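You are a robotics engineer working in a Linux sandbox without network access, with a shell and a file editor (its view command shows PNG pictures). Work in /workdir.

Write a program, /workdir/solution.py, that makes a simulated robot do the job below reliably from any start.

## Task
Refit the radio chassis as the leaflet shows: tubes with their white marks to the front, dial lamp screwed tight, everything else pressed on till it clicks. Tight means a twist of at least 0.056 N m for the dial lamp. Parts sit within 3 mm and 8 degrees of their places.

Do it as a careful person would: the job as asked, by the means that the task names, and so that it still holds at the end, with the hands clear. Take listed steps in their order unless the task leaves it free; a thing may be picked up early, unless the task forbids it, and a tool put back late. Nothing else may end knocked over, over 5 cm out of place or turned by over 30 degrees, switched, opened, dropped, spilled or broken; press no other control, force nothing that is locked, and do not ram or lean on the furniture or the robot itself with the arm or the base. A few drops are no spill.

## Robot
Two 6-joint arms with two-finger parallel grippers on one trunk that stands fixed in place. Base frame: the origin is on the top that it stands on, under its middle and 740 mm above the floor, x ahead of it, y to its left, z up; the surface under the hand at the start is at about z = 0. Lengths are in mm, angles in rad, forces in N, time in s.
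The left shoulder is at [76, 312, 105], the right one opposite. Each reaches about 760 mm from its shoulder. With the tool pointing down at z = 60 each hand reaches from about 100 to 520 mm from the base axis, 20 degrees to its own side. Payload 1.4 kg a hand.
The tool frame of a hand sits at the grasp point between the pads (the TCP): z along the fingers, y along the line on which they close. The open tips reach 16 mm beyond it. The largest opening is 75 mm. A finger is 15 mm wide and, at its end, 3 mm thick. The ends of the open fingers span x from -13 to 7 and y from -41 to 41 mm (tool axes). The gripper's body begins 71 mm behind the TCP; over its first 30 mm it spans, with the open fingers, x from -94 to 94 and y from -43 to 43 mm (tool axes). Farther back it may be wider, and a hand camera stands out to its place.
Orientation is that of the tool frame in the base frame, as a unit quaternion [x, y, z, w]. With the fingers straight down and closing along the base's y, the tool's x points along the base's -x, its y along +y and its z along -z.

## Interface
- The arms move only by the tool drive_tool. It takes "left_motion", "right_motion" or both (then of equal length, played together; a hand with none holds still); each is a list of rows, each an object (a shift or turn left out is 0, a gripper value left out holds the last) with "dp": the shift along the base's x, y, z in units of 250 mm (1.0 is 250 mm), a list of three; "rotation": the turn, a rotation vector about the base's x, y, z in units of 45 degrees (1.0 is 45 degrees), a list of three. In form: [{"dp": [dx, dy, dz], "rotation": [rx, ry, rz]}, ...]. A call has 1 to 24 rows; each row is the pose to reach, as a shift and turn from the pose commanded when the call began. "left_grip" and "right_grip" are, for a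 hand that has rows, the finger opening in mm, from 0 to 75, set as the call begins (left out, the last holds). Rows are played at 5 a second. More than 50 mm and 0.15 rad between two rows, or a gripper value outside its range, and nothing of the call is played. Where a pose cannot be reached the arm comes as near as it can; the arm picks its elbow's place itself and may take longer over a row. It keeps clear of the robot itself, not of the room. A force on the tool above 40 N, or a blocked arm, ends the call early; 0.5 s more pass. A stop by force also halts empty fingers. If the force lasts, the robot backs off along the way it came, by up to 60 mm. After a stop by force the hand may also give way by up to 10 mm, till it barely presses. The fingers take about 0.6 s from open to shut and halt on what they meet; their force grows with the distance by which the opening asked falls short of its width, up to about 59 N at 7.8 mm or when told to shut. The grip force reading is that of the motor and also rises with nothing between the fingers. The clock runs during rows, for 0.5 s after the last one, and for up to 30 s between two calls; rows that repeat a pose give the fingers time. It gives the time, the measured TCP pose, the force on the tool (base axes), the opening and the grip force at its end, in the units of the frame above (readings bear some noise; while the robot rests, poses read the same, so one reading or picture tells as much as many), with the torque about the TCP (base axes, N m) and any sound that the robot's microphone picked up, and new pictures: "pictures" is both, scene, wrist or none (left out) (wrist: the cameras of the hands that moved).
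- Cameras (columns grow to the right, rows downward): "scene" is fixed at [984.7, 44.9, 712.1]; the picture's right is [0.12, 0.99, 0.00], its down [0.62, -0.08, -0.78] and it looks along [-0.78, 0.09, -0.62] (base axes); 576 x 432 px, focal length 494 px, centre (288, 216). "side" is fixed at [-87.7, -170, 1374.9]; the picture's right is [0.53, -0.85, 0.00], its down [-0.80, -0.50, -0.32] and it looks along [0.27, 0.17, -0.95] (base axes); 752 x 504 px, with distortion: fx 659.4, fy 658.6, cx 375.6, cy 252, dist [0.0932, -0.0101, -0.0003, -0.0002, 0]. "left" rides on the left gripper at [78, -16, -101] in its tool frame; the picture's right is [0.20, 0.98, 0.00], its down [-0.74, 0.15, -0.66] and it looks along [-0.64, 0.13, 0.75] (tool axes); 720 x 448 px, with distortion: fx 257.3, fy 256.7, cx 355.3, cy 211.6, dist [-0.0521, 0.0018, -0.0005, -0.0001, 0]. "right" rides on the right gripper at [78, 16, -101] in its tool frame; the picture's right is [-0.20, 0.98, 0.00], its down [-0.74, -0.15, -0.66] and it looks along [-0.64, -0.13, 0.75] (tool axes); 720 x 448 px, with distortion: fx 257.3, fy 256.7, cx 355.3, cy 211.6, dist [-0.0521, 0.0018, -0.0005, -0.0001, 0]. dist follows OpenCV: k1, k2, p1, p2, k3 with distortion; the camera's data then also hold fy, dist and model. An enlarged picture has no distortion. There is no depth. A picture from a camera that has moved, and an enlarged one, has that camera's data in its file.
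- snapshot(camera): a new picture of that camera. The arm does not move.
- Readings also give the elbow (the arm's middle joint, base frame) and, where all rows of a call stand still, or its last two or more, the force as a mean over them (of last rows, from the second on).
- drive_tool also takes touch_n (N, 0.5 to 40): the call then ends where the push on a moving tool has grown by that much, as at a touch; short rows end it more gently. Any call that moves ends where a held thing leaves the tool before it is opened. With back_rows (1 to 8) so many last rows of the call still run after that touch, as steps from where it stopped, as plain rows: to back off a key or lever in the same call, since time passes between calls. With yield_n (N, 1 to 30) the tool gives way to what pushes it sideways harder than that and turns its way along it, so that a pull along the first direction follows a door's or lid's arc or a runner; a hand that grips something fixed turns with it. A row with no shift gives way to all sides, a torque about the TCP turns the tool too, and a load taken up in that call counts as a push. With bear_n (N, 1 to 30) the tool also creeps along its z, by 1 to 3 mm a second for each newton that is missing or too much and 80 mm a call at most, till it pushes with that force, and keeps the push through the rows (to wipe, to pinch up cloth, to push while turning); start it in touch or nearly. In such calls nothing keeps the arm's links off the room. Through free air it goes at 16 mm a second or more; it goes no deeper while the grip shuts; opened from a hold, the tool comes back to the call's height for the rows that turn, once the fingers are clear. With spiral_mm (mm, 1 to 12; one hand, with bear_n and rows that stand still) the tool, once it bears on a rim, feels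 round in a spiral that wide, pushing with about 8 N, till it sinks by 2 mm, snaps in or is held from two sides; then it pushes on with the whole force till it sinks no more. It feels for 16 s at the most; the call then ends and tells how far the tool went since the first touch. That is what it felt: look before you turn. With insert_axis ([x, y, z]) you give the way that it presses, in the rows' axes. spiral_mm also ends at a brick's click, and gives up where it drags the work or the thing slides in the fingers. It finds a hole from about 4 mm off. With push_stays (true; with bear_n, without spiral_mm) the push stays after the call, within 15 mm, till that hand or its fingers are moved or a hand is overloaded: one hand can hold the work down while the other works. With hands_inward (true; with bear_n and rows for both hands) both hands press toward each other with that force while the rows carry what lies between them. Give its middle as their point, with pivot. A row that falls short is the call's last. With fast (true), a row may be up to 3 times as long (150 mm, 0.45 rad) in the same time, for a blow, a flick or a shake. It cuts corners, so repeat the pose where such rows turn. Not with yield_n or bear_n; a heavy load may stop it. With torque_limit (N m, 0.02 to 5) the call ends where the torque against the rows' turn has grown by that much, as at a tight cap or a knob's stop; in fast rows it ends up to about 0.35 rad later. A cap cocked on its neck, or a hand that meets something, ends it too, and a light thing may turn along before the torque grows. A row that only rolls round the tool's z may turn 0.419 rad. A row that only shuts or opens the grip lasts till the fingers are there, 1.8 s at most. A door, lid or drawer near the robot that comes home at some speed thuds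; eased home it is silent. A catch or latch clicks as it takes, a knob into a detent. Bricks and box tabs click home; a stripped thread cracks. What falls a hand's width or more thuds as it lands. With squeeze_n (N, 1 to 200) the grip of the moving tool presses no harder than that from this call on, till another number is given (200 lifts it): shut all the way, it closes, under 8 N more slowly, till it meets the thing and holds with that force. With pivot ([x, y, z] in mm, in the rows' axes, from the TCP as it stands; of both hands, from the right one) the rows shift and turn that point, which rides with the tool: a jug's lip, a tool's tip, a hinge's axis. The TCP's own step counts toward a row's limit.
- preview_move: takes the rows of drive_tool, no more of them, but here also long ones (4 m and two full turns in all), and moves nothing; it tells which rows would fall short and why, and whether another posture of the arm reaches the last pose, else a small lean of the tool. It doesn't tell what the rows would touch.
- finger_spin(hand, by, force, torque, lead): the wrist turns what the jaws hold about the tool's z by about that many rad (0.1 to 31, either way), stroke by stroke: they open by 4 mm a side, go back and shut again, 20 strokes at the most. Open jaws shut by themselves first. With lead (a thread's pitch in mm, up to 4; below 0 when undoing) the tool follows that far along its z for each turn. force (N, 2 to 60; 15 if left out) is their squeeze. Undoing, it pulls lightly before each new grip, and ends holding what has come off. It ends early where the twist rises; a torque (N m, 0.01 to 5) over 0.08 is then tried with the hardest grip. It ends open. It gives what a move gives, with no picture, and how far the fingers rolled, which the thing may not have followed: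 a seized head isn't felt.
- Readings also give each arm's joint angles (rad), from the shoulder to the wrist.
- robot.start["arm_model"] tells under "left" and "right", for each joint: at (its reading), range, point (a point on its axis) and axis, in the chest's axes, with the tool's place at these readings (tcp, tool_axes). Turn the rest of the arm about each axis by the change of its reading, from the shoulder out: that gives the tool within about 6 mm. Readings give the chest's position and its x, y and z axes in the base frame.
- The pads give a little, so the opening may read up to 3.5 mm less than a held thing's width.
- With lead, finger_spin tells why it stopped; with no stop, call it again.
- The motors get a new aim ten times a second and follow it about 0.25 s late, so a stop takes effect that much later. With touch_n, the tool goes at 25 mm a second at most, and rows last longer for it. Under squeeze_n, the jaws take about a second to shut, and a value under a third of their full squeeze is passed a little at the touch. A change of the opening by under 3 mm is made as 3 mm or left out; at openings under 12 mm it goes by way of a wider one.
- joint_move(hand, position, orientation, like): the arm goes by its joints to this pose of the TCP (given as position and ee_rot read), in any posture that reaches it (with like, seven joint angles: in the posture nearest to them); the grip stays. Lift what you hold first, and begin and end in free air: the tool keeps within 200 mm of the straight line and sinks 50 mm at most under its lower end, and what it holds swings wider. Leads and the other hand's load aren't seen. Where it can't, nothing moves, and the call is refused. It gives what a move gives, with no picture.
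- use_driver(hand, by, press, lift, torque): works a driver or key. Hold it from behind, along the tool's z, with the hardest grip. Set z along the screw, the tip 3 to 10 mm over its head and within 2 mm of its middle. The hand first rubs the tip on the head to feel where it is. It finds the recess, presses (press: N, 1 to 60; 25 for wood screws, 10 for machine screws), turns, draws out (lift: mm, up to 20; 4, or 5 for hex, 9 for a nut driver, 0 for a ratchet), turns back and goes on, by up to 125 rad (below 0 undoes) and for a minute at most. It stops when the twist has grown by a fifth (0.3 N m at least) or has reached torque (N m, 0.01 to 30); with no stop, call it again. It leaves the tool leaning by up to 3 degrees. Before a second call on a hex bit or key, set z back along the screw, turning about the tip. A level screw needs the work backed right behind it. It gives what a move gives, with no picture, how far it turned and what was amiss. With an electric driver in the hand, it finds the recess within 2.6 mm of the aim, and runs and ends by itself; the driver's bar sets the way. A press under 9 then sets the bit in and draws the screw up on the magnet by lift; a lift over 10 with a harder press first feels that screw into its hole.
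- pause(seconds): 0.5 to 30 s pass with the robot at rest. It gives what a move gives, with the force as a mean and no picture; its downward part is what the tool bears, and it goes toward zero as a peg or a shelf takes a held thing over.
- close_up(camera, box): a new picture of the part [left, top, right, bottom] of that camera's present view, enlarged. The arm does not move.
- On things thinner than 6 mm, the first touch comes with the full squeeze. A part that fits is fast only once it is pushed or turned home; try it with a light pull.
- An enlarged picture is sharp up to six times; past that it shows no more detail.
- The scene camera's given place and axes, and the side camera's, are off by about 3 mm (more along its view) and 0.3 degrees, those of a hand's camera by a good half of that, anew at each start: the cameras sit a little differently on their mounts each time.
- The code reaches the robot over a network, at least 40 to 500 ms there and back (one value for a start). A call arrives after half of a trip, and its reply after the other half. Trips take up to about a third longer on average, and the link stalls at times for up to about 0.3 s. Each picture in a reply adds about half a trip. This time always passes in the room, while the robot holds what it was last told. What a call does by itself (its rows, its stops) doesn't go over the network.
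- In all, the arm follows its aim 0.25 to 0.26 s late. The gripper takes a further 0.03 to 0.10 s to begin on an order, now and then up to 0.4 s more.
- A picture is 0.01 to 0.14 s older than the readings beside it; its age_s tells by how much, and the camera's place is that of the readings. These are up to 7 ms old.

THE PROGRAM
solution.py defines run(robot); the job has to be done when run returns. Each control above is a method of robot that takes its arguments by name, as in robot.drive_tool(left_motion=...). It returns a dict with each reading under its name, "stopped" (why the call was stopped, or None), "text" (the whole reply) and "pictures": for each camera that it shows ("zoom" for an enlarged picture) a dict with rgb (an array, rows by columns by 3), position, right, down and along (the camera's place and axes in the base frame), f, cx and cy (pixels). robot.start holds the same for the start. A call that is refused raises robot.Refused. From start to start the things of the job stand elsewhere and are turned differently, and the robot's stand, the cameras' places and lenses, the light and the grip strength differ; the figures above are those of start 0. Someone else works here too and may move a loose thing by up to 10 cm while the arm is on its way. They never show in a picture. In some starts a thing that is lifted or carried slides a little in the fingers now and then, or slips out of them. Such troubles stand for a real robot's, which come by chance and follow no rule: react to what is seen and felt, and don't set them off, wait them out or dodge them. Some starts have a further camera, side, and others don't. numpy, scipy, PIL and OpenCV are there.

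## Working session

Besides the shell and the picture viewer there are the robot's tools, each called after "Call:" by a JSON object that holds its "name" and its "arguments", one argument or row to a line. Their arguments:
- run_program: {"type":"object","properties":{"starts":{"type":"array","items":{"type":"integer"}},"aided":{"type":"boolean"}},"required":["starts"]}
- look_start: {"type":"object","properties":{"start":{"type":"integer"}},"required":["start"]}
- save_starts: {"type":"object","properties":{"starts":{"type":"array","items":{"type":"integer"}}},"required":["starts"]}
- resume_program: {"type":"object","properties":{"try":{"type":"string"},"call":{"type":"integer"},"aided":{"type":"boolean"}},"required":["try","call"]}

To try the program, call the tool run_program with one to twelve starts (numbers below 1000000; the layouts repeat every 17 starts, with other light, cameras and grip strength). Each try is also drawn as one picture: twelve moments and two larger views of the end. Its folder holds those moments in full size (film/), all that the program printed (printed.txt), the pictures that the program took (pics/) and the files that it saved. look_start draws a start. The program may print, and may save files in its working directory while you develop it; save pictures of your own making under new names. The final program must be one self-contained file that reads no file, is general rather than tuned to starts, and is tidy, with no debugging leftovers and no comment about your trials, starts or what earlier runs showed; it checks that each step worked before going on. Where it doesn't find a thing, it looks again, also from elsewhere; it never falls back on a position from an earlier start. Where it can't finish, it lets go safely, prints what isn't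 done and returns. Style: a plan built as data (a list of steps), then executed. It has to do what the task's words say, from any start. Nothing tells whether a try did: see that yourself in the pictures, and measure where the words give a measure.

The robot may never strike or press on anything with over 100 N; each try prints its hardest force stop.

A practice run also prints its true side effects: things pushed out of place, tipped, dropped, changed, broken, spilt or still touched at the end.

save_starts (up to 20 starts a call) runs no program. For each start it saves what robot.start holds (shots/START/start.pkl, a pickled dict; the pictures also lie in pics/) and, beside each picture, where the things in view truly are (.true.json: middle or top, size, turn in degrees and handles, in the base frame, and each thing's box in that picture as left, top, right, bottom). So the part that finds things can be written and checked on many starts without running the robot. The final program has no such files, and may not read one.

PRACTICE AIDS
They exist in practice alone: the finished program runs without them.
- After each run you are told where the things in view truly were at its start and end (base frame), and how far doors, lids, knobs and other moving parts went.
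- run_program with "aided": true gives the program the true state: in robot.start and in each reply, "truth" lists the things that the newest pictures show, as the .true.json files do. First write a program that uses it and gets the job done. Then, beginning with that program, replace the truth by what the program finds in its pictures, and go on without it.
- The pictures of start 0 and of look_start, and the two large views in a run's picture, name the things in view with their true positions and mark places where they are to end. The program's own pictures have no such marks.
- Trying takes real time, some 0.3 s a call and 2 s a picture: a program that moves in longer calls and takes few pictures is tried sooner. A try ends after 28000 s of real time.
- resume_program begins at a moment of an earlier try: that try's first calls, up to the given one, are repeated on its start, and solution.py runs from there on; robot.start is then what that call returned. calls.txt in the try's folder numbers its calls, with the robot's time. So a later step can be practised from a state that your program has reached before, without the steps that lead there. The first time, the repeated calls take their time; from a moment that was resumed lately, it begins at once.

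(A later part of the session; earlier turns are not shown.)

```bash
cd /workdir; cat src/30_vision.py src/40_arm.py
```

```text
# ---------------------------------------------------------------- pictures

Fit = namedtuple("Fit", "move information quality count")
SIGHT_STEPS = np.geomspace(1.2, 260, 36)[:, None]


def camera_pose(picture):
    u, _, v = np.linalg.svd(stack(picture["right"], picture["down"], picture["along"]))
    return frame(picture["position"], u @ v)


def sample(image, uv):
    return cv2.remap(image, uv[..., 0].astype(np.float32), uv[..., 1].astype(np.float32), cv2.INTER_LINEAR)


class View:
    """A picture, the pose of its camera, and the part of it that the robot hides."""

    def __init__(self, picture, pose):
        self.pose, self.rgb = pose, picture["rgb"]
        self.focal = np.array([picture["f"], picture.get("fy", picture["f"])], float)
        self.centre = np.array([picture["cx"], picture["cy"]]) - 0.5
        self.lens = np.array(picture.get("dist", np.zeros(5)), float)
        self.blind = np.zeros(self.rgb.shape[:2], np.uint8)

    def moved(self, pose):
        view = copy(self)
        view.pose = pose
        return view

    @lru_cache(3)
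    def gradient(self):
        tone = cv2.GaussianBlur(np.sqrt(self.rgb.astype(np.float32) / 255 + 0.03), (0, 0), 0.8)
        return [cv2.Sobel(tone, cv2.CV_32F, *way) / 8 for way in ((1, 0), (0, 1))]

    def pixels(self, local):
        x, y = np.moveaxis((local[..., :2] / np.maximum(local[..., 2:], 1e-3)).clip(-2.1, 2.1), -1, 0)
        k1, k2, p1, p2, k3 = self.lens
        r = x * x + y * y
        scale = 1 + r * (k1 + r * (k2 + r * k3))
        return np.stack([x * scale + 2 * p1 * x * y + p2 * (r + 2 * x * x),
                         y * scale + 2 * p2 * x * y + p1 * (r + 2 * y * y)], -1) * self.focal + self.centre

    def project(self, points):
        return self.pixels(apply(inverse(self.pose), points))

    def shows(self, points, uv=None):
        """Which points fall on the picture, clear of the robot."""
        uv = self.project(points) if uv is None else uv
        size = np.array(self.blind.shape[::-1])
        i = uv.astype(int).clip(0, size - 1)
        ahead = (points - origin(self.pose)) @ self.pose[:3, 2] > 15
        return ahead & ((uv > 3) & (uv < size - 4)).all(-1) & (self.blind[i[..., 1], i[..., 0]] == 0)

    def sees(self, points, bodies):
        """Which points are shown and hidden by none of the bodies."""
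        seen = self.shows(points)
        sight = origin(self.pose) - points[seen]
        steps = np.minimum(SIGHT_STEPS, norm(sight)[:, None, None])
        seen[seen] = distance_to(bodies, points[seen, None] + unit(sight)[:, None] * steps, 1).min(1) > -0.45
        return seen

    def hide(self, hulls, margin=5):
        """Leave the convex hulls of these point sets out of every measurement."""
        mask = np.zeros_like(self.blind)
        for points in hulls:
            local = apply(inverse(self.pose), points)
            local = local[local[:, 2] > 2]
            if len(local) > 2:
                hull = cv2.convexHull((local[:, :2] / local[:, 2:]).astype(np.float32))[:, 0]
                outline = np.linspace(hull, np.roll(hull, -1, 0), 12, axis=1).reshape(-1, 2)
                cv2.fillPoly(mask, [self.pixels(stack(*outline.T, 1)).astype(np.int32)], 1)
        self.blind |= cv2.dilate(mask, np.ones((2 * margin + 1,) * 2, np.uint8))

    def normals(self, points, tangents):
        uv = self.project(points)
        along = unit(self.project(points + 0.2 * tangents) - uv)
        return uv, along[..., ::-1] * (-1, 1)

    @lru_cache(4)
    def edge_maps(self, blur):
        """For eight directions, how much more edge there is at each pixel than around it."""
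        (gx, gy), maps = self.gradient(), []
        for a in np.arange(8) * np.pi / 8:
            c, s = np.float32(np.cos(a)), np.float32(np.sin(a))
            edge = np.maximum(norm(gx * c + gy * s) - norm(gy * c - gx * s), 0) ** 2
            edge = cv2.dilate(edge / (edge + 0.03 ** 2), np.ones((3, 3)))
            maps.append(cv2.GaussianBlur(edge, (0, 0), blur) - cv2.GaussianBlur(edge, (0, 0), 6 + 2 * blur))
        return np.array(maps, np.float16)

    def edge_peaks(self, uv, normal, reach):
        """Places and strengths of the edges met along each normal."""
        along = np.arange(-reach, reach + 0.25, 0.5)
        gx, gy = (sample(g, uv[:, None] + normal[:, None] * along[:, None]) for g in self.gradient())
        c, s = normal[:, 0, None, None], normal[:, 1, None, None]
        edge = np.maximum(norm(gx * c + gy * s) - norm(gy * c - gx * s), 0)
        before, here, after = edge[:, :-2], edge[:, 1:-1], edge[:, 2:]
        peak = (here >= before) & (here > after)
        place = along[1:-1] + peak * 0.25 * (before - after) / np.minimum(before + after - 2 * here, -1e-9)
        return place, peak * here ** 2 / (here ** 2 + 0.025 ** 2)


def edge_scores(view, shape, poses, blur=1.2, thin=1):
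    """For each pose, the sum of the edge evidence on the shape's outline and the number of points shown."""
    maps, totals, counts = view.edge_maps(blur), [], []
    size = np.array(view.blind.shape[::-1])
    for batch in np.array_split(poses, 1 + len(poses) * (len(shape.creases) + len(shape.walls)) // (thin * 100000)):
        points, tangents, facing = shape.edges(origin(inverse(batch) @ view.pose), thin)
        points = apply(batch, points)
        uv, normal = view.normals(points, rotate(batch, tangents))
        shown = facing & view.shows(points, uv)
        i = np.rint(uv).astype(int).clip(0, size - 1)
        way = np.rint(np.arctan2(normal[..., 1], normal[..., 0]) * 8 / np.pi).astype(int) % 8
        totals.append((maps[way, i[..., 1], i[..., 0]] * shown).sum(-1, dtype=float))
        counts.append(shown.sum(-1))
    return np.concatenate(totals), np.concatenate(counts)


def register(views, bodies, others, about, prior, widths=(4, 2.5, 1.5, 1, 0.8)):
    """The small joint motion of the bodies that lays their edges on those of the views.

    The prior is the information matrix of that motion about the given point.
    """
    def edges(view, move):
        found = []
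        for body in bodies:
            pose = move @ body.pose
            points, tangents, facing = body.shape.edges(origin(inverse(pose) @ view.pose))
            found.append((apply(pose, points), rotate(pose, tangents), facing))
        return [np.concatenate(column) for column in zip(*found)]

    move, total, visible = np.eye(4), np.zeros(6), []
    for view in views:
        points, _, facing = edges(view, move)
        facing[facing] = view.sees(points[facing], [*bodies, *others])
        visible.append(facing)
    for width in widths:
        rows = []
        for view, seen in zip(views, visible):
            points, tangents, facing = edges(view, move)
            keep = seen & facing & view.shows(points)
            if keep.any():
                points = points[keep]
                uv, normal = view.normals(points, tangents[keep])
                slope = stack(*[((view.project(points + 0.01 * e) - uv) * normal).sum(1) * 100 for e in np.eye(3)])
                rows.append((np.c_[slope, np.cross(points - about, slope)],
                             *view.edge_peaks(uv, normal, 3 * width + 1)))
        if not rows:
            return Fit(np.eye(4), np.zeros((6, 6)), 0.0, 0)
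        jacobian, place, strength = (np.vstack(column) for column in zip(*rows))
        step = np.zeros(6)
        for _ in range(6):
            belief = strength * np.exp(-0.5 * ((place - (jacobian @ step)[:, None]) / width) ** 2)
            support = belief.sum(1)
            aim = (belief * place).sum(1) / (support + 1e-9)
            weight = support / (support + 0.15)
            weighted = jacobian.T * weight / (2 * width) ** 2
            information = weighted @ jacobian
            step = np.linalg.solve(information + prior, weighted @ aim - prior @ total)
        move, total = motion(step, about) @ move, total + step
    return Fit(move, information, weight.mean(), len(weight))


def certainty(*deviations, axes=None):
    """The information matrix for these standard deviations, along the axes of a pose if one is given."""
    information = np.diag(1 / np.square(np.array(deviations, float)))
    if axes is None:
        return information
    turned = np.kron(np.eye(2), axes[:3, :3])
    return turned @ information @ turned.T
# ---------------------------------------------------------------- arm geometry

SIDES = {"left": 1, "right": -1}
HAND_DOWN = np.diag([-1.0, 1, -1, 1])
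FLANGE_TO_TCP = shift(44, 0, 166.25)
JOINT_LOW = np.array([-2.58, -1.536, -1.536, -3.107, -1.536, -2.059])
JOINT_HIGH = np.array([2.58, 2.059, 1.483, -0.035, 1.536, 2.059])
STRETCHED = -46 * DEG  # beyond this elbow angle the arm follows badly
STIFFNESS = np.array([80, 80, 80, 10, 10, 10.0])  # N m / rad
LINK_MASSES = np.array([1.2, 0.9, 0.45, 0.4, 0.6])  # kg, from the upper arm to the hand
JOINT_AXES = [(2, 1), (1, 1), (1, 1), (1, 1), (0, -1), (2, -1)]  # column of each link frame, and sign


def link_frames(q):
    """The frames of the six links and of the tool, from the foot of the arm at shoulder height."""
    q = np.moveaxis(q, -1, 0)
    steps = [turn("z", q[0]), shift(x=20) @ turn("y", q[1]), shift(z=264) @ turn("y", q[2]),
             shift(245, 0, 60) @ turn("y", q[3]), shift(z=-74) @ turn("x", -q[4]), turn("z", -q[5]),
             HAND_DOWN @ FLANGE_TO_TCP]
    for i in range(1, 7):
        steps[i] = steps[i - 1] @ steps[i]
    return steps


def joint_axes(frames):
    return np.stack([sign * f[..., :3, column] for f, (column, sign) in zip(frames, JOINT_AXES)], -2)


def jacobian(q, point):
    """How a point that rides with the tool moves with each joint; the point is in the tool's frame."""
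    frames = link_frames(q)
    at = origin(frames[6] @ shift(*np.moveaxis(point, -1, 0)))
    return np.cross(joint_axes(frames), at[..., None, :] - np.stack([origin(f) for f in frames[:6]], -2))


def solve_joints(tool):
    """The elbow-up joint angles for a tool pose; the elbow is straight where the arm is too short."""
    wrist = tool @ inverse(FLANGE_TO_TCP) @ HAND_DOWN
    x, y, z = np.moveaxis(origin(wrist), -1, 0)
    swing = np.arctan2(y, x)
    wrist = turn("z", -swing) @ wrist
    tilt, pitch = np.arcsin(wrist[..., 1, 2].clip(-1, 1)), np.arctan2(wrist[..., 0, 2], wrist[..., 2, 2])
    roll = -heading(turn("x", tilt) @ turn("y", -pitch) @ wrist)
    out, up, forearm = np.hypot(x, y) - 20 + 74 * np.sin(pitch), z + 74 * np.cos(pitch), np.hypot(245, 60)
    cosine = (out ** 2 + up ** 2 - 264 ** 2 - forearm ** 2) / (2 * 264 * forearm)
    bend = np.arccos(cosine.clip(-1, 1))
    shoulder = np.arctan2(out, up) - np.arctan2(forearm * np.sin(bend), 264 + forearm * np.cos(bend))
    elbow = bend - np.arctan2(245, 60)
    return stack(swing, shoulder, elbow, pitch - shoulder - elbow, tilt, roll)


def joint_room(q):
    return np.minimum(q - JOINT_LOW, JOINT_HIGH - q).min(-1)


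def gravity_torques(q):
    frames = link_frames(q)
    joints, axes = np.stack([origin(f) for f in frames[:6]], -2), joint_axes(frames)
    middles = np.stack([joints[..., 1:3, :].mean(-2), joints[..., 2:4, :].mean(-2), joints[..., 3:5, :].mean(-2),
                        joints[..., 4, :], joints[..., 4, :] + 70 * frames[6][..., :3, 2]], -2)
    borne = np.triu(np.ones((6, 5)), -1) * LINK_MASSES * 9.81e-3
    moment = borne @ middles - borne.sum(1)[:, None] * joints
    return moment[..., 0] * axes[..., 1] - moment[..., 1] * axes[..., 0]


class ArmModel:
    """Where the tool and its camera truly are for given motor readings, learnt from pictures.

    The terms: joint offsets, bending under load, backlash, the arm's foot, the camera's mount.
    """

    USUAL = np.r_[np.zeros(6), 0.0005, 0.0007, 0.0007, 0.005, 0.009, 0.006,
                  0.0025, 0.0015, 0.0015, 0.001, 0.001, 0.0013, np.zeros(12)]
    SPREAD = np.r_[np.full(6, 0.03), 0.0003, 0.0005, 0.0007, 0.002, 0.004, 0.004, np.full(6, 0.001),
                   np.full(3, 6.0), np.full(3, 0.02), np.full(3, 1.7), np.full(3, 0.003)]

    def __init__(self, side, mount):
        self.foot, self.mount = shift(60, 300 * SIDES[side], 105), mount
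        self.terms, self.fixes = self.USUAL.copy(), []
        self.covariance = np.diag(self.SPREAD ** 2)

    def base(self, terms):
        return self.foot @ motion(terms[..., 18:24], np.zeros(3))

    @staticmethod
    def joint_errors(q, strain, terms):
        load = gravity_torques(q) + strain
        return terms[..., :6] + terms[..., 6:12] * load + terms[..., 12:18] * np.tanh(load / 0.1)

    def tool(self, q, strain=0, terms=None):
        terms = self.terms if terms is None else terms
        return self.base(terms) @ link_frames(q + self.joint_errors(q, strain, terms))[6]

    def camera_mount(self, terms=None):
        return self.mount @ motion((self.terms if terms is None else terms)[..., 24:], np.zeros(3))

    def joints(self, tool, strain=0):
        """The readings at which the tool truly has this pose, and their room to the joint limits."""
        true = solve_joints(inverse(self.base(self.terms)) @ tool)
        q = true - self.joint_errors(true, strain, self.terms)
        return q, np.minimum(np.minimum(joint_room(q), joint_room(true)), q[..., 2] - STRETCHED)

    def linearised(self, q, strain):
        """The camera poses at these readings and how they change with each term."""
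        terms = (self.terms + np.vstack([0 * self.SPREAD, 0.01 * np.diag(self.SPREAD)]))[:, None]
        cameras = self.tool(q, strain, terms) @ self.camera_mount(terms)
        return cameras[0], np.moveaxis(difference(cameras[0], cameras[1:]), 0, -1) * 100 / self.SPREAD

    def noise(self, camera):
        """The covariance of what the model cannot explain of a camera pose."""
        lever = np.eye(6)
        lever[:3, 3:] = np.cross(np.eye(3), origin(camera) - origin(camera @ inverse(self.mount))).T
        return lever @ np.diag([0.5 ** 2] * 3 + [0.002 ** 2] * 3) @ lever.T

    def uncertainty(self, q, strain):
        cameras, slopes = self.linearised(q[None], strain[None])
        return slopes[0] @ self.covariance @ slopes[0].T + self.noise(cameras[0])

    def learn(self, q, strain, camera, information):
        weight = np.linalg.inv(np.linalg.inv(information + certainty(*[50] * 3, *[0.3] * 3)) + self.noise(camera))
        self.fixes.append((q, strain, camera, weight))
        q, strain, seen, weight = (np.array(column) for column in zip(*self.fixes))
        for round_ in range(3):
            cameras, slopes = self.linearised(q, strain)
            miss = difference(cameras, seen)
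            trust = 1 / (1 + np.einsum("ni,nij,nj->n", miss, weight, miss) / 25)
            trust[-1] = trust[-1] if round_ else 1.0
            weighted = np.swapaxes(slopes, 1, 2) @ (weight * trust[:, None, None])
            self.covariance = np.linalg.inv((weighted @ slopes).sum(0) + certainty(*self.SPREAD))
            self.terms = self.terms + self.covariance @ (
                (weighted @ miss[..., None]).sum(0)[:, 0] + (self.USUAL - self.terms) / self.SPREAD ** 2)


# ---------------------------------------------------------------- hand geometry (tool frame)

# Cuts through a finger: z, least x, inner and outer y beyond the half opening.
FINGER = np.array([(16, -5, 0, 3), (-7, -25, 0, 7.5), (-27, -43, 1, 14), (-47, -70, 2, 26), (-63, -97, 2, 28)])
FINGER_EDGE = 7.0


def box_points(low, high, step):
    points = stack(*grid(*[np.linspace(a, b, 2 + int((b - a) / step)) for a, b in zip(low, high)]))
    return points[(np.isclose(points, low) | np.isclose(points, high)).any(-1)]


@lru_cache(16)
def finger_points(opening):
    points = []
    for z in (16, 12, 7, 1, -7, -17, -27, -37, -47, -55, -63):
        back, inner, outer = (np.interp(-z, -FINGER[:, 0], column) for column in FINGER.T[1:])
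        x, y, sign = grid(np.linspace(back, FINGER_EDGE, 2 + int((FINGER_EDGE - back) / (9 - z / 4))),
                          (inner, outer), (-1, 1))
        points.append(stack(x, sign * (opening / 2 + y), z))
    return np.vstack(points)


def palm_points(side):
    y = -16 * SIDES[side]
    return np.vstack([box_points((-97, -43, -87), (5, 43, -64), 16),
                      box_points((-73, -28, -190), (-17, 28, -95), 30),
                      box_points((-17, y - 8, -126), (66, y + 8, -108), 20),
                      box_points((64, y - 19, -125), (102, y + 19, -87), 20)])


def hand_hulls(opening):
    """Convex pieces that cover what the hand's own camera sees of the hand."""
    fingers = [np.array([(x, sign * (opening / 2 + y), z + 1) for z, back, inner, outer in FINGER
                         for x in (back, FINGER_EDGE + 1) for y in (inner, outer)]) for sign in (1, -1)]
    half = max(45, opening / 2 + 28)
    return fingers + [stack(*grid((-97, 7), (-half, half), (-62, -88))),
                      stack(*grid((-75, -12), (-32, 32), (-80, -170)))]
```

```bash
cd /workdir; cat src/50_motion.py src/60_world.py src/65_plan.py
```

```text
# ---------------------------------------------------------------- moving an arm

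FAST, BRISK, SLOW = 1.0, 0.4, 0.12  # shares of the longest row
ROW_SHIFT, ROW_TURN = 40.0, 0.115
LEAD = np.array([(-0.42, -1.3, -1.3, -0.7, -0.6, -0.5), (0.42, 1.05, 0.95, 0.8, 0.6, 0.5)]) * DEG


class Setback(Exception):
    """A move did not go as planned; the step starts again from what is seen."""


class Link:
    """The robot and its latest readings."""

    def __init__(self, robot):
        self.robot, self.readings = robot, robot.start

    def call(self, control, **arguments):
        reply = getattr(self.robot, control)(**arguments)
        self.readings = {**self.readings, **reply}
        return reply


def deflection(q, point, force):
    """How far beyond q the soft joints must aim to press with this force at a point of the tool's frame."""
    return jacobian(q, point) @ np.asarray(force, float) / (1000 * STIFFNESS)


class Arm:
    def __init__(self, link, side):
        self.link, self.side = link, side
        self.aim = self.q
        foot = shift(60, 300 * SIDES[side], 105)
        camera = camera_pose(link.readings["pictures"][side])
        self.model = ArmModel(side, inverse(foot @ link_frames(self.q)[6]) @ camera)
        self.lead = LEAD.copy()  # by how much each joint must aim ahead, backwards and forwards, to move
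        self.trim = np.eye(4)  # what the last picture showed to be left of the model's error
        self.palm = palm_points(side)
        self.robot = Body(robot_shape(SIDES[side]), np.eye(4))
        self.load, self.grasp = None, None  # the held part, and the tool's pose in its frame

    def read(self, name):
        return np.array(self.link.readings[f"{self.side}_{name}"], float)

    @property
    def q(self):
        q = self.read("joint angles")[[0, 1, 3, 4, 5, 6]] - np.array([0, 0, 1, 1, 1, 0]) * np.pi / 2
        return q * (-1, 1, 1, 1, -1, -1) if self.side == "left" else q

    @property
    def opening(self):
        return float(self.read("grip_width"))

    @property
    def strain(self):
        return STIFFNESS * (self.q - self.aim)

    @property
    def tool(self):
        return self.trim @ self.model.tool(self.q, self.strain)

    @property
    def tip(self):
        """The lower end of the held part, in the tool's frame."""
        return origin(inverse(self.grasp))

    def solve(self, tool):
        return self.model.joints(inverse(self.trim) @ tool)

    def joints(self, tool):
        return self.model.joints(inverse(self.trim) @ tool, self.strain)[0]

    def clearance(self, q, bodies, opening, grasp=None, enough=17):
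        """How far the hand, the forearm and the load stay from the bodies, beyond what each needs."""
        tools, joints = self.trim @ self.model.tool(q), [origin(f) for f in link_frames(q)[2:5]]
        pieces = [(apply(tools, finger_points(opening)), 1.5), (apply(tools, self.palm), 5)]
        if grasp is not None:
            pieces.append((apply(tools @ inverse(grasp), self.load.shape.skin(12)), 0))
        shares = np.array([(0.5, 0.5, 0), (0.25, 0.75, 0), (0, 1, 0), (0, 0.5, 0.5), (0, 0, 1)])
        pieces.append((apply(self.model.base(self.model.terms), shares @ np.stack(joints, -2)), 42))
        return np.min([distance_to([*bodies, self.robot], points, need + enough).min(-1) - need
                       for points, need in pieces], 0)

    def commanded(self, q):
        return self.model.foot @ link_frames(q)[6]

    def play(self, aims, grip=None, **options):
        """Send joint aims as rows of the tool's pose."""
        aims = np.clip(aims, JOINT_LOW + 0.005, JOINT_HIGH - 0.005)
        aims = self.split(np.vstack([self.aim, aims]))
        for first in range(0, len(aims), 24):
            batch = aims[first:first + 24]
            steps = difference(self.commanded(self.aim), self.commanded(batch))
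            arguments = {f"{self.side}_motion": [
                {"dp": (step[:3] / 250).tolist(), "rotation": (step[3:] / (45 * DEG)).tolist()} for step in steps]}
            if grip is not None:
                arguments[f"{self.side}_grip"] = float(grip)
            reply = self.link.call("drive_tool", **arguments, **options)
            self.aim = self.q if reply["stopped"] else batch[-1]
            if self.load:
                self.load.pose = self.tool @ inverse(self.grasp)
            if reply["stopped"]:
                raise Setback(reply["stopped"])
        return reply

    def split(self, aims):
        """The aims after the first, with more put in wherever a row would be too long."""
        tools = self.commanded(aims)
        steps = difference(tools[:-1], tools[1:])
        counts = np.ceil(np.maximum(norm(steps[:, :3]) / 47, norm(steps[:, 3:]) / 0.14) + 1e-6).astype(int)
        return np.vstack([np.linspace(a, b, n + 1)[1:] for a, b, n in zip(aims, aims[1:], counts)])

    def paced(self, path, pace):
        """Points of a dense joint path, one for each row, starting and ending gently."""
        tools = self.commanded(path)
        steps = difference(tools[:-1], tools[1:])
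        cost = np.maximum(norm(steps[:, :3]) / ROW_SHIFT, norm(steps[:, 3:]) / ROW_TURN) / pace
        done = np.r_[0, np.cumsum(cost + 1e-9)]
        ramp = np.ones(int(np.ceil(done[-1] + (1 if pace > BRISK else 0))))
        ramp[[0, -1]] = 0.5 if pace > BRISK else 1
        marks = np.cumsum(ramp) / ramp.sum() * done[-1]
        return stack(*[np.interp(marks, done, column) for column in path.T])

    def leading(self, q, way):
        """The aim at which the joints come to q when they move this way."""
        return q + self.lead.mean(0) + way * (self.lead[1] - self.lead[0]) / 2

    def follow(self, legs, pace, **options):
        """Move along dense joint paths, aiming ahead of them by what friction takes."""
        rows = np.vstack([self.paced(leg, pace) for leg in legs])
        way = np.clip(np.diff(np.vstack([legs[0][:1], rows]), axis=0) / (0.03 * DEG), -1, 1)
        aims = self.leading(rows, way)
        return self.play(np.vstack([aims, aims[-1]]), **options)

    def line(self, tool, pace=BRISK, **options):
        return self.follow([self.joints(blend(self.tool, tool, np.linspace(0, 1, 20)))], pace, **options)

    def rise(self, height, pace=BRISK):
        self.line(shift(z=height) @ self.tool, pace)

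    def grip(self, opening, rows=1, **options):
        return self.play(np.array([self.aim] * rows), grip=opening, **options)

    def align(self, point, target, tolerance, tries=6):
        """Bring a point of the tool's frame over the target with the joints that have the least friction."""
        for attempt in range(tries + 1):
            miss = (target - apply(self.tool, point))[:2]
            if norm(miss) < tolerance or attempt == tries:
                return norm(miss)
            levers = jacobian(self.q, point)[:, :2] * np.array([1, 0, 0, 1, 1, 0])[:, None]
            change = np.linalg.lstsq(levers.T, miss, rcond=None)[0]
            change *= np.abs(change) * norm(levers) > 0.2
            self.play(np.array([self.leading(self.q + change, np.sign(change))] * 2))

    def sink(self, point, height):
        """Lower a point of the tool's frame to this height with the shoulder alone."""
        way = np.array([0, 1, 0, 0, 0, 0])
        change = way * (height - apply(self.tool, point)[2]) / jacobian(self.q, point)[1, 2]
        return self.ease(self.leading(self.q + change, way))

    def press(self, tool, force):
        """Aim for this pose and bear on the held part's lower end with this force."""
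        q = self.joints(tool)
        return self.ease(q + self.lead.mean(0) + deflection(q, self.tip, force))

    def relax(self):
        return self.ease(self.leading(self.q, 0))

    def ease(self, aim):
        return self.play(np.vstack([np.linspace(self.aim, aim, 4)[1:], aim, aim]))
# ---------------------------------------------------------------- what is known of the table


class Part(Body):
    def __init__(self, kind, pose):
        super().__init__(PART_SHAPES[kind], pose)
        self.kind, self.spec = kind, KINDS[kind]
        self.fitted = False
        self.views = []  # recent pictures of it where it is now

    @property
    def middle(self):
        return apply(self.pose, np.array([0, 0, self.shape.high[2] / 2]))


class World:
    def __init__(self, board, chassis, leaflet):
        self.board, self.chassis = Body(board_shape(), board), Body(chassis_shape(), chassis)
        self.leaflet = Body(leaflet_shape(), leaflet)
        self.parts = []

    @property
    def fixtures(self):
        return [self.board, self.chassis, self.leaflet]

    def bodies(self, without=None):
        return self.fixtures + [part for part in self.parts if part is not without]

    def floor(self, x, y):
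        """The height of the table or of the fixture on it."""
        points = stack(x, y, 110)
        for _ in range(12):
            points[..., 2] -= distance_to(self.fixtures, points)
        return points[..., 2]

    def free_spots(self, part, radius, step):
        """Points of the table or the felt with a level and empty circle around them."""
        x, y = grid(np.arange(110, 500, step), np.arange(-480, 600, step))
        a = spread(0, 2 * np.pi, 0.8)
        around = self.floor(x[:, None] + radius * np.cos(a), y[:, None] + radius * np.sin(a))
        spots = stack(x, y, around.mean(1))
        above = distance_to(self.bodies(part), spots + (0, 0, radius + 5))
        level = (np.ptp(around, axis=1) < 1) & (spots[:, 2] < FELT + 1) & (above > radius + 4)
        return spots[level]

    def upright_rests(self, part):
        if part.kind in RACK_HOLES:
            holes = [self.board.pose @ shift(*at, 12) for at in RACK_HOLES[part.kind]]
            others = [other for other in self.parts if other is not part]
            return [hole for hole in holes if distance_to(others, origin(hole) + (0, 0, 25)) > 15]
        return list(shift(*self.free_spots(part, 30, 60).T))

    def lying_rests(self, part):
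        radius, length = part.shape.high[[0, 2]]
        spots = self.free_spots(part, 52, 45)
        spots = spots[np.argsort(norm(spots - (280, 0.6 * part.middle[1], 0)))][:24:3]
        return [shift(*spot + (0, 0, radius)) @ turn("z", yaw) @ turn("y", 90 * DEG) @ shift(z=-length / 2)
                for spot in spots for yaw in spread(0, 2 * np.pi, 45 * DEG)]
# ---------------------------------------------------------------- choosing grasps and paths

PITCHES = np.arange(-140, 141, 10) * DEG  # between the tool and the part's axis; above 0 the camera sees its side
SPINS = np.arange(24) * 15 * DEG
FINGER_GAP = 5  # least room between an open finger and the part
CARRY_COST = 4.0
HARDEST_PUSH = 30

Carry = namedtuple("Carry", "arm hold grasp goal final cost")


@lru_cache(None)
def grasps(kind):
    """The tool's poses in a part's frame, by hold, pitch and spin."""
    height, depth, _ = np.array(KINDS[kind].holds).T[:, :, None, None]
    return turn("z", SPINS) @ shift(z=height) @ turn("y", -PITCHES[:, None]) @ HAND_DOWN @ shift(z=-depth)


def lift_of(part, pose, seating=False):
    """How far above its pose a part, or the open hand around it, starts and ends a journey."""
    if seating:
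        return part.spec.entry - part.spec.seat + 20
    return 35 if lean(pose) < 45 * DEG else 40


def grasp_costs(arm, part, pose, bodies, seating=False):
    """How awkward each grasp of a part at this pose is for the arm; infinite where it cannot be used."""
    tools = pose @ grasps(part.kind)
    costs = np.full(tools.shape[:3], np.inf)
    index = np.argwhere(tools[..., 2, 2] < -0.3)
    q, room = arm.model.joints(shift(z=[[0], [lift_of(part, pose, seating)]]) @ tools[tuple(index.T)])
    q, room, pitch = q[0], room.min(0), PITCHES[index[:, 1]]
    cost = 0.5 * (1 + tools[tuple(index.T)][:, 2, 2]) + 0.2 * index[:, 0]
    if seating:
        tips = origin(inverse(grasps(part.kind)[tuple(index.T)]))
        room = np.minimum(room, joint_room(q + deflection(q, tips, (0, 0, -HARDEST_PUSH))) + 0.04)
        cost += np.where(pitch, np.inf, 0) if part.kind == "lamp" else ((pitch - 15 * DEG) / (25 * DEG)) ** 2
    cost += np.where(room > 0.04, (np.maximum(0.25 - room, 0) / 0.2) ** 2, np.inf)
    for hold, (_, _, width) in enumerate(part.spec.holds):
        usable = np.isfinite(cost) & (index[:, 0] == hold)
        if usable.any():
            gap = arm.clearance(q[usable], bodies, width + 2 * FINGER_GAP, enough=7)
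            tight = np.where(gap > 0, 2 * (np.maximum(7 - gap, 0) / 7) ** 2, np.inf)
            costs[tuple(index[usable].T)] = cost[usable] + tight
    return costs


def plan_carry(arms, world, part, seat, avoid=()):
    """The next carry that brings the part to its seat, straight or by way of places to take it anew."""
    bodies = world.bodies(part)

    def costs(pose, seating=False):
        """By the part's turn about its own axis, then arm, hold, pitch and spin."""
        table = np.array([grasp_costs(arm, part, pose, bodies, seating) for arm in arms], np.float32)
        return np.stack([np.roll(table, -k, -1) for k in range(len(SPINS))])

    picking = costs(part.pose)[0]
    for index, arm in enumerate(arms):
        for other, tool in avoid:
            miss = difference(tool, part.pose @ grasps(part.kind))
            picking[index] += 3 * (other is arm) * (norm(miss[..., :3]) < 30) * (norm(miss[..., 3:]) < 20 * DEG)
    placing = costs(seat, True)[:1 if part.spec.keyed else None]
    onward, goals = placing.min(0), seat @ turn("z", SPINS[placing.argmin(0)])
    final = np.ones(onward.shape, bool)
    for carries, rests in enumerate([world.upright_rests, world.lying_rests, world.upright_rests], 1):
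        if np.isinf(picking).all() or (picking + onward).min() < CARRY_COST * carries + 2:
            break
        before, rests = onward.copy(), rests(part)
        detours = [(norm(origin(rest) - part.middle) + norm(origin(rest) - origin(seat))) / 1000 for rest in rests]
        for tried, i in enumerate(np.argsort(detours)):
            table = costs(rests[i])
            table += (table + before).min((1, 2, 3, 4), keepdims=True) + CARRY_COST + detours[i]
            better = table.min(0) < onward
            onward[better], final[better] = table.min(0)[better], False
            goals[better] = rests[i] @ turn("z", SPINS[table.argmin(0)[better]])
            if (picking + onward).min() < CARRY_COST * carries + 1 + 0.1 * tried:
                break
    total = picking + onward
    best = np.unravel_index(total.argmin(), total.shape)
    if not np.isfinite(total[best]):
        return None
    return Carry(arms[best[0]], part.spec.holds[best[1]], grasps(part.kind)[best[1:]], goals[best], final[best],
                 total[best])


def plan_path(arm, bodies, goal, opening):
    """Straight legs in joint space from where the arm is to the goal, as clear of everything as can be."""
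    start, grasp = arm.q, arm.grasp if arm.load else None

    def ways_out(q):
        up, back = grid((30, 70, 120, 180), (0, 70))
        moves = shift(-back * np.cos(q[0]), -back * np.sin(q[0]), up)
        lifted = arm.solve(moves @ arm.trim @ arm.model.tool(q))[0]
        return [q, *lifted.clip(JOINT_LOW + 0.03, JOINT_HIGH - 0.03), np.r_[q[0], PARKED[1:5], q[5]]]

    def dense(a, b):
        return np.linspace(a, b, 2 + int(np.abs(b - a) @ (500, 450, 400, 300, 230, 110) / 14))

    ends = np.array([start, goal])
    end_points, end_gaps = origin(arm.model.tool(ends)), arm.clearance(ends, bodies, opening, grasp)

    @lru_cache(None)
    def shortfall(i, j):
        path = dense(stops[i], stops[j])
        away = norm(origin(arm.model.tool(path))[:, None] - end_points)
        wanted = np.minimum((end_gaps - 2 + 0.25 * away).min(1), 16)
        return max(0, (wanted - arm.clearance(path, bodies, opening, grasp)).max())

    stops = ways_out(start) + ways_out(goal)
    count = len(stops) // 2
    routes = [[(a, b) for a, b in ((0, i), (i, count + j), (count + j, count)) if a != b]
              for i in range(count) for j in range(count)]
    routes.sort(key=lambda route: sum(len(dense(stops[a], stops[b])) + 3 for a, b in route))
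    route = next((route for route in routes if not any(shortfall(*leg) for leg in route)), None)
    route = route or min(routes, key=lambda route: max(shortfall(*leg) for leg in route))
    if max(shortfall(*leg) for leg in route) > 12:
        raise Setback("no free path")
    return [dense(stops[a], stops[b]) for a, b in route]


def plan_viewpoint(arm, bodies, unseen, target, distance, earlier=()):
    """Joint angles from which the hand's camera looks down on the target, from a new side if it can."""
    bearing, tilt, roll, scale = grid(spread(0, 2 * np.pi, 0.5), np.arange(0, 61, 12) * DEG,
                                      spread(0, 2 * np.pi, 0.4), (0.8, 1, 1.25))
    tools = turn("z", bearing) @ turn("y", -tilt) @ turn("z", roll - bearing) @ HAND_DOWN
    cameras = tools @ arm.model.camera_mount()
    sight = rotate(cameras, unit(np.array([[0, -0.35, 1]])))[:, 0]
    tools[:, :3, 3] = target - distance * scale[:, None] * sight - origin(cameras)
    q, room = arm.model.joints(tools)
    cost = 3 * (1 + sight[:, 2]) + np.abs(scale - 1) + 0.15 * np.abs(q - arm.q).max(1)
    for eye in earlier:
        cost += 1.5 * np.exp(-(norm(unit(target - eye) - sight) / 0.35) ** 2)
    best = np.argsort(np.where(room > 0.08, cost, np.inf))[:min(250, (room > 0.08).sum())]
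    if len(best):
        rays = target - sight[best, None] * np.linspace(45, 0.8 * distance, 12)[:, None]
        free = arm.clearance(q[best], bodies + unseen, 75) > 15
        free &= distance_to([*bodies, arm.robot], rays, 4).min(1) > 3
        if free.any():
            return q[best[free][0]], cost[best[free][0]]
    return None, np.inf


PARKED = np.array([0.95, -0.45, 0.1, -0.25, 0, 0])  # of the left arm
```

```bash
cd /workdir; cat src/70_sight.py src/80_job.py; echo ------; cat dev2.py; echo ------; cat dev3.py; echo -----; cat solution.py; echo ----; cat truth.py; cat t22.py
```

```text
# ---------------------------------------------------------------- looking


class Eyes:
    """Takes pictures with the hands' cameras and keeps the arms and the world in step with them."""

    def __init__(self, link, world):
        self.link, self.world = link, world

    def look(self, arm):
        picture = self.link.call("snapshot", camera=arm.side)["pictures"][arm.side]
        q, strain, model, world = arm.q, arm.strain, arm.model, self.world
        tool = model.tool(q, strain)
        view = View(picture, tool @ model.camera_mount())
        view.hide([apply(tool, hull) for hull in hand_hulls(arm.opening)], 3)
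        doubt, eye, marks = model.uncertainty(q, strain), origin(view.pose), [world.board, world.chassis]
        others = [*world.parts, world.leaflet, arm.robot]
        prior = np.linalg.inv(9 * doubt)
        if np.diag(doubt)[3:].max() > 0.012 ** 2:
            turns = stack(*grid(np.linspace(-0.13, 0.13, 27), np.linspace(-0.13, 0.13, 27), np.linspace(-0.06, 0.06, 5)))
            moves = motion(np.c_[0 * turns, rotate(view.pose, turns)], eye)
            scores = sum(edge_scores(view, mark.shape, moves @ mark.pose, 1.5, 3)[0] for mark in marks)
            view.pose, prior = inverse(moves[scores.argmax()]) @ view.pose, certainty(10, 10, 10, 0.06, 0.06, 0.06)
        fit = register([view], marks, others, eye, prior, (6, 4, 2.5, 1.5, 1, 0.8))
        view.fit = fit
        if fit.quality > 0.45 and fit.count > 40:
            view.pose = inverse(fit.move) @ view.pose
            model.learn(q, strain, view.pose, fit.information)
        else:
            view.pose = tool @ model.camera_mount()
        arm.trim = view.pose @ inverse(model.tool(q, strain) @ model.camera_mount())
        if arm.load:
            arm.load.pose = arm.tool @ inverse(arm.grasp)
        return view

    def refit(self, part, views, prior, about=None):
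        about = part.middle if about is None else about
        fit = register(views, [part], self.world.bodies(part), about, prior, (3, 2, 1.5, 1, 0.8))
        part.pose = fit.move @ part.pose
        return fit

    def check(self, arm, part):
        """Look at a loose part from where the arm is and correct its pose."""
        view = self.look(arm)
        tilt = 0.004 if lean(part.pose) < 5 * DEG else 0.02
        return self.refit(part, [view], certainty(2.5, 2.5, 0.7, tilt, tilt, 0.05))

    def check_load(self, arm):
        """Look at the held part and correct the grasp."""
        view, part = self.look(arm), arm.load
        part.views = [view] + [old.moved(view.pose) for old in part.views[:1]]
        fit = self.refit(part, part.views, certainty(0.7, 0.5, 0.7, 0.004, 0.012, 0.004, axes=arm.tool), origin(arm.tool))
        arm.grasp = inverse(part.pose) @ arm.tool
        return fit
# ---------------------------------------------------------------- handling the parts


class Job:
    def __init__(self, link, world):
        self.link, self.world = link, world
        self.arms = [Arm(link, side) for side in SIDES]
        self.eyes = Eyes(link, world)
        self.unseen = [Body(Shape().block((0, -900, 0), (900, 900, 125)), np.eye(4))]

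    def obstacles(self, arm):
        return self.world.bodies(arm.load) + self.unseen

    def swing(self, arm, q, opening=None):
        legs = plan_path(arm, self.obstacles(arm), q, arm.opening if opening is None else opening)
        arm.follow(legs, FAST, grip=opening)

    def park(self, arm):
        rest = PARKED * (SIDES[arm.side], 1, 1, 1, 1, 1)
        if np.abs(arm.q - rest).max() > 0.1:
            self.swing(arm, rest)

    def travel(self, arm, q, opening=None):
        for other in self.arms:
            if other is not arm:
                self.park(other)
        self.swing(arm, q, opening)

    def view_of(self, arm, target, distance, earlier=()):
        q, _ = plan_viewpoint(arm, self.world.bodies(), self.unseen, target, distance, earlier)
        if q is not None:
            self.travel(arm, q, 75)
            return self.eyes.look(arm)

    def roomy_opening(self, arm, part, tool, width):
        """The widest opening at which the fingers still have room beside the part."""
        q, bodies = arm.solve(tool)[0][None], self.world.bodies(part)
        return max(width + 2 * np.array([FINGER_GAP, 7, 10]),
                   key=lambda opening: min(arm.clearance(q, bodies, opening)[0] + 1.5, (opening - width) / 2))

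    def take(self, part, carry):
        arm, (height, _, width) = carry.arm, carry.hold
        opening = self.roomy_opening(arm, part, part.pose @ carry.grasp, width)
        lift = lift_of(part, part.pose)
        self.travel(arm, arm.solve(shift(z=lift) @ part.pose @ carry.grasp)[0], opening)
        self.eyes.check(arm, part)
        for attempt in range(3):
            arm.line(part.pose @ carry.grasp, SLOW if attempt else BRISK)
            self.eyes.check(arm, part)
            if norm(origin(arm.tool) - origin(part.pose @ carry.grasp)) < 2.5:
                break
        arm.grip(0, rows=2)
        if abs(arm.opening - width) > 4:
            raise Setback("the fingers closed on something else")
        self.eyes.check(arm, part)
        held = apply(part.pose, np.array([0, 0, height]))
        across, axis = arm.tool[:3, 1], part.pose[:3, 2]
        square = motion(np.r_[0, 0, 0, np.cross(across, axis) * (across @ axis)], held)
        arm.load, arm.grasp, part.views = part, inverse(square @ part.pose) @ arm.tool, []
        arm.rise(lift)

    def release(self, arm, width):
        part, arm.load = arm.load, None
        part.views = []
        arm.grip(self.roomy_opening(arm, part, arm.tool, width), rows=2)
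        arm.rise(lift_of(part, part.pose))

    def hover(self, arm, goal, height):
        """Hold the part just over this height, lined up so that it sinks onto its place."""
        arm.line(shift(z=height + 5 - origin(goal)[2]) @ goal @ arm.grasp)
        self.eyes.check_load(arm)
        path = jacobian(arm.q, arm.tip)[1]
        drift = path / path[2] * (height - origin(arm.load.pose)[2])
        return arm.align(arm.tip, origin(goal) - drift, 0.6)
------
"offline helpers: worlds from truth"
from core import *
import pickle,glob,time,json
from truth import layout_truth
np.set_printoptions(precision=2,suppress=True,linewidth=170)
NAMES={'lamp':'lamp','black':'black','small':'small','large':'large','cover':'cover','shield':'shield','knob':'knob'}
def kind_of(t): return next((k for k in NAMES if k in t['name']),None)
def flat_pose(t,dx=0): return shift(t['centre'][0],t['centre'][1])@turn('z',(t['yaw']+90)*DEG)@shift(dx)
def truth_pose(t,sign=1):
    k=kind_of(t); L=PART_SHAPES[k].high[2]
    if t['tilt']<8: R=turn('z',(t['yaw']+90)*DEG)
    else: R=turn('z',(t['yaw']+90*sign)*DEG)@turn('y',t['tilt']*DEG)
    return shift(*t['centre'])@R@shift(z=-L/2)
def truth_world(T,sign=1):
    g=lambda n:next((t for t in T if n in t['name']),None)
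    lf=g('leaflet') or dict(centre=[610,g('board')['centre'][1]],yaw=-90)
    w=World(flat_pose(g('board')),flat_pose(g('chassis')),flat_pose(lf,-96))
    for t in T:
        if kind_of(t): w.parts.append(Part(kind_of(t),truth_pose(t,sign)))
    return w
def load_start(L):
    d=next(d for d in sorted(glob.glob('/workdir/shots/*')) if int(d.split('/')[-1])%17==L); return pickle.load(open(d+'/start.pkl','rb'))
class FakeRobot:
    def __init__(s,st): s.start=st
STEPS=[('lamp',LAMP_HOLDER)]+[(k,at) for k in('black','small','large') for at in SOCKETS[k]]+[('cover',at) for at in COILS]+[('shield',at) for at in SOCKETS['small']]+[('knob',at) for at in SHAFTS]
def describe(c,part):
    T=part.pose@c.grasp; z=c.grasp[:3,2]; x=c.grasp[:3,0]; pitch=np.arctan2(-x[2],-z[2])/DEG
    return '%-5s h%d pitch %4.0f -> %s %s lean %.0f cost %.1f  q %s | %s'%(c.arm.side,c.hold[0],pitch,'SEAT' if c.final else 'rest',origin(c.goal).round(),lean(c.goal)/DEG,c.cost,(c.arm.solve(T)[0]/DEG).round(),(c.arm.solve(c.goal@c.grasp)[0]/DEG).round())
------
"online helpers"
from dev2 import *
import os
cv2.setNumThreads(1)
class DevLink(Link):
    def __init__(s,robot): super().__init__(robot); s.n=0; s.log=[]; s.known=set()
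    def call(s,control,**k):
        r=super().call(control,**k); s.n+=1
        extra=[l for l in r['text'].split('\n') if l.strip() and not any(l.startswith(p) for p in('left_','right_','chest','clock','taken','3.0','left joints','right joints'))]
        if extra: print('   [%d t%.0f %s]'%(s.n,s.readings['clock'],control),' | '.join(extra)[:500])
        s.log.append(dict(n=s.n,control=control,args=k,text=r['text'],state={x:v for x,v in r.items() if x not in('pictures','arm_model','text')}))
        return r
class DevEyes(Eyes):
    def __init__(s,*a): super().__init__(*a); s.entries=[]
    def look(s,arm):
        before=arm.tool; v=super().look(arm); d=difference(before,arm.tool); w=s.world
        print(s.link.n,'t%.0f look'%s.link.readings['clock'],arm.side,'q%.2f n%d'%(v.fit.quality,v.fit.count),d[:3].round(1),(d[3:]/DEG).round(1))
        pic=s.link.readings['pictures'][arm.side]
        s.entries.append(dict(n=s.link.n,side=arm.side,pic={**pic,'rgb':cv2.imencode('.png',pic['rgb'])[1]},pose=v.pose,tool=arm.tool,opening=arm.opening,parts=[(p.kind,p.pose.copy()) for p in w.parts],load=w.parts.index(arm.load) if arm.load else None,q=arm.q,aim=arm.aim,chassis=w.chassis.pose,board=w.board.pose,leaflet=w.leaflet.pose,truth=s.link.readings.get('truth'),quality=v.fit.quality))
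        with open('views.pkl','ab') as f: pickle.dump(s.entries.pop(),f)
        return v
def entries(run):
    out=[]
    with open(run+'/views.pkl','rb') as f:
        while True:
            try: out.append(pickle.load(f))
            except EOFError: return out
def review(e):
    v=View({**e['pic'],'rgb':cv2.imdecode(e['pic']['rgb'],1)},e['pose']); v.hide([apply(e['tool'],h) for h in hand_hulls(e['opening'])],3); return v
def reworld(e):
    w=World(e['board'],e['chassis'],e['leaflet']); w.parts=[Part(k,p) for k,p in e['parts']]; return w
def start_no(): return int(os.getcwd().split('start')[-1])
def draw(view,bodies,others=(),k=1,col=(0,255,0),im=None):
    if im is None: im=cv2.resize(view.rgb[...,::-1],None,fx=k,fy=k,interpolation=cv2.INTER_CUBIC)
    for b in bodies:
        P,T,f=b.shape.edges(origin(inverse(b.pose)@view.pose)); P=apply(b.pose,P[f]); P=P[view.sees(P,[*bodies,*others])]
        for u in view.project(P): cv2.circle(im,tuple(((u+.5)*k*16-8).astype(int)),14,col,-1,cv2.LINE_AA,4)
    return im
def crop(im,view,pt,half,k=1):
    u=(view.project(np.array(pt,float))+.5)*k
    return cv2.warpAffine(im,np.array([[1,0,half-u[0]],[0,1,half-u[1]]],float),(2*half,2*half))
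from mont import mont
def aided_job(robot):
    link=DevLink(robot); w=truth_world(layout_truth(start_no()%17)); job=Job(link,w); job.eyes=DevEyes(link,w); return job
SURVEY={'left':[(0,100,49),(0,-20,49),(20,330,30),(-20,300,30),(-190,150,0),(170,200,0)],'right':[(0,-100,49),(0,-150,30),(0,-320,9),(-170,-300,0),(170,-330,0),(-190,-80,0),(170,-60,0)]}
def survey(job,sides=('left','right')):
    eyes=[]
    for arm in job.arms:
        if arm.side not in sides: continue
        for t in SURVEY[arm.side]:
            t=apply(job.world.board.pose,np.array(t,float)); v=job.view_of(arm,t,290,eyes)
            if v is None: print('no viewpoint',arm.side,t)
            else: eyes.append(origin(v.pose))
    job.unseen=[]
import sys,traceback
def truth_of(job,part):
    T=[t for t in job.link.readings.get('truth',[]) if part.kind in t['name']]
    return min(T,key=lambda t:norm(np.array(t['centre'])-part.middle)) if T else None
def report(job,arm,part,goal,tag):
    d=difference(goal,part.pose); t=truth_of(job,part)
    print('  %d %-8s'%(job.link.n,tag),d[:3].round(1),(d[3:]/DEG).round(1),'F',arm.read('ft_force'),'w',arm.opening,'| truth-est',t and ((np.array(t['centre'])-part.middle).round(1),t['centre'][2],t['tilt'],t['yaw']))
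def _refit(s,part,views,prior,about=None):
    b=part.pose.copy(); f=Eyes.refit(s,part,views,prior,about); d=difference(b,part.pose)
    print('      fit',part.kind,'q%.2f n%d'%(f.quality,f.count),d[:3].round(1),(d[3:]/DEG).round(1)); return f
DevEyes.refit=_refit
def logged(f):
    def run(robot):
        out=sys.stdout; sys.stdout=open('log.txt','w',buffering=1); job=aided_job(robot); t0=time.process_time()
        try: f(job)
        except Exception: traceback.print_exc(file=sys.stdout); print(traceback.format_exc()[-120:],file=out)
        finally: pickle.dump(job.link.log,open('log.pkl','wb')); print('cpu',time.process_time()-t0); sys.stdout=out
    return run
def choose(job,kind,at):
    seat=job.world.chassis.pose@shift(*at,KINDS[kind].seat)
    opts=[(plan_carry(job.arms,job.world,p,seat),p) for p in job.world.parts if p.kind==kind and not p.fitted]
    c,p=min(opts,key=lambda o:o[0].cost if o[0] else 1e9); print('PLAN',kind,at,describe(c,p)); return c,p
def zoom(job,arm,name):
    cv2.imwrite(name+'.png',job.link.call('close_up',camera=arm.side,box=[235,60,475,260])['pictures']['zoom']['rgb'][...,::-1])
-----
import sys,os; sys.path.insert(0,'/workdir')
from dev3 import *
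def bring(job,kind,at):
    c,p=choose(job,kind,at); a=c.arm
    job.take(p,c); report(job,a,p,c.goal,'lifted')
    job.travel(a,a.solve(shift(z=lift_of(p,c.goal,True))@c.goal@a.grasp)[0]); job.eyes.check_load(a); report(job,a,p,c.goal,'gate')
    return c,p,a
def push(job,a,p,goal,forces):
    for F in forces:
        r=a.press(goal@a.grasp,(0,0,-F)); report(job,a,p,goal,'F%d'%F)
        if r.get('heard'): return True
def go(job):
    S=start_no()
    survey(job,('left',) if S in(13,30,64) else ('left','right'))
    if S==13:
        c,p,a=bring(job,'lamp',LAMP_HOLDER)
        print('miss',job.hover(a,c.goal,67)); report(job,a,p,c.goal,'hover'); zoom(job,a,'z0')
        a.sink(a.tip,62); report(job,a,p,c.goal,'sunk'); push(job,a,p,c.goal,(3,)); job.eyes.check_load(a); report(job,a,p,c.goal,'seen'); zoom(job,a,'z1')
        for i in range(3):
            r=job.link.call('finger_spin',hand=a.side,by=12.0,force=15,torque=0.075,lead=1.8); print(r['text'][-700:]); a.aim=a.q
            job.eyes.look(a); report(job,a,p,c.goal,'spun'); print(origin(a.tool),a.q/DEG); zoom(job,a,'z2_%d'%i)
    if S==30:
        for kind,at in STEPS[1:6]:
            c,p,a=bring(job,kind,at)
            print('miss',job.hover(a,c.goal,60.5)); report(job,a,p,c.goal,'hover')
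            a.sink(a.tip,56); report(job,a,p,c.goal,'sunk'); ok=push(job,a,p,c.goal,(6,12,18,24,30))
            job.eyes.check_load(a); report(job,a,p,c.goal,'seen'); a.relax(); job.release(a,c.hold[2]); p.pose=c.goal; p.fitted=True; job.eyes.check(a,p); report(job,a,p,c.goal,'left')
    if S==64:
        for kind,at in (STEPS[1],STEPS[3]):
            c,p,a=bring(job,kind,at)
            for dx,dy,yw in ((2,0,0),(0,3,0),(-4,0,0),(0,0,7),(0,0,-14),(0,0,25),(0,-1.5,0)):
                print('=====',dx,dy,yw); g=c.goal@shift(dx,dy)@turn('z',yw*DEG)
                job.hover(a,g,60.5); report(job,a,p,c.goal,'hover')
                a.sink(a.tip,56); report(job,a,p,c.goal,'sunk'); ok=push(job,a,p,g,(8,20))
                job.eyes.check_load(a); report(job,a,p,c.goal,'seen')
                if dy==-1.5: break
                a.relax()
                for F in (10,20,30):
                    if origin(p.pose)[2]>57: break
                    a.press(shift(z=8)@a.tool,(0,0,F)); report(job,a,p,c.goal,'pull%d'%F)
                a.line(shift(z=28)@c.goal@a.grasp)
            a.relax(); job.release(a,c.hold[2]); p.pose=c.goal; p.fitted=True
    if S==2:
        for kind,at in STEPS[10:]:
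            c,p,a=bring(job,kind,at)
            print('miss',job.hover(a,c.goal,74)); report(job,a,p,c.goal,'hover'); zoom(job,a,'z%d'%at[1])
            a.sink(a.tip,70); report(job,a,p,c.goal,'sunk'); ok=push(job,a,p,c.goal,(6,12,18,24,30))
            job.eyes.check_load(a); report(job,a,p,c.goal,'seen'); a.relax(); job.release(a,c.hold[2]); p.fitted=True; job.eyes.check(a,p); report(job,a,p,c.goal,'left'); zoom(job,a,'y%d'%at[1])
run=logged(go)
----
import json,glob,numpy as np
def layout_truth(L):
    out=[]
    for d in glob.glob('/workdir/shots/*'):
        if int(d.split('/')[-1])%17!=L: continue
        for f in glob.glob(d+'/pics/*.true.json'):
            for t in json.load(open(f))['things']:
                if not any(o['name']==t['name'] and np.linalg.norm(np.subtract(o['centre'],t['centre']))<12 for o in out): out.append(t)
    return out
if __name__=='__main__':
    for L in range(17):
        T=layout_truth(L); print('L',L,len(T),[int(d.split('/')[-1]) for d in glob.glob('/workdir/shots/*') if int(d.split('/')[-1])%17==L])
        for key in ('board','chassis','leaflet','lamp','shield','cover','knob'):
            print('   ',key,[(*map(int,t['centre']),int(t['yaw']),t['tilt']) for t in T if key in t['name']])
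from dev3 import *
import sys
E=entries(sys.argv[1]); print(len(E))
mont([review(e).rgb[...,::-1] for e in E],3,'v/a.png',0.85)
```

```bash
cd /workdir; cat mont.py; ls runs | tail -30; ls runs/012_start0 runs/012_start0/pics | head -60; python3 t22.py runs/012_start0
```

```text
import sys, cv2, numpy as np
def mont(files, cols, out, scale=1.0):
    ims=[cv2.imread(f) if isinstance(f,str) else f for f in files]
    ims=[cv2.resize(i,None,fx=scale,fy=scale,interpolation=cv2.INTER_CUBIC if scale>1 else cv2.INTER_AREA) for i in ims]
    h=max(i.shape[0] for i in ims); w=max(i.shape[1] for i in ims)
    rows=(len(ims)+cols-1)//cols
    M=np.zeros((rows*h,cols*w,3),np.uint8)
    for k,i in enumerate(ims):
        M[(k//cols)*h:(k//cols)*h+i.shape[0],(k%cols)*w:(k%cols)*w+i.shape[1]]=i
    cv2.imwrite(out,M)
if __name__=='__main__':
    mont(sys.argv[4:],int(sys.argv[1]),sys.argv[3],float(sys.argv[2]))
002_start0
004_start3
005_start3
006_start0
007_start13
007_start16
008_start14
009_start0
010_start13
011_start13
011_start30
012_start0
012_start1
012_start10
012_start11
012_start2
012_start3
012_start4
012_start5
012_start6
012_start7
012_start8
012_start9
013_start13
013_start2
013_start30
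013_start64
014_start13
014_start2
runs/012_start0:
calls.txt
film
film.png
log.pkl
pics
printed.txt
solution.py
views.pkl

runs/012_start0/pics:
000_left.json
000_left.png
000_right.json
000_right.png
000_scene.json
000_scene.png
000_side.json
000_side.png
005_left.json
005_left.png
007_left.json
007_left.png
010_left.json
010_left.png
012_left.json
012_left.png
015_left.json
015_left.png
021_right.json
021_right.png
023_right.json
023_right.png
026_right.json
026_right.png
028_right.json
028_right.png
031_right.json
031_right.png
033_right.json
033_right.png
036_scene.json
036_scene.png
037_side.json
037_side.png
11
```

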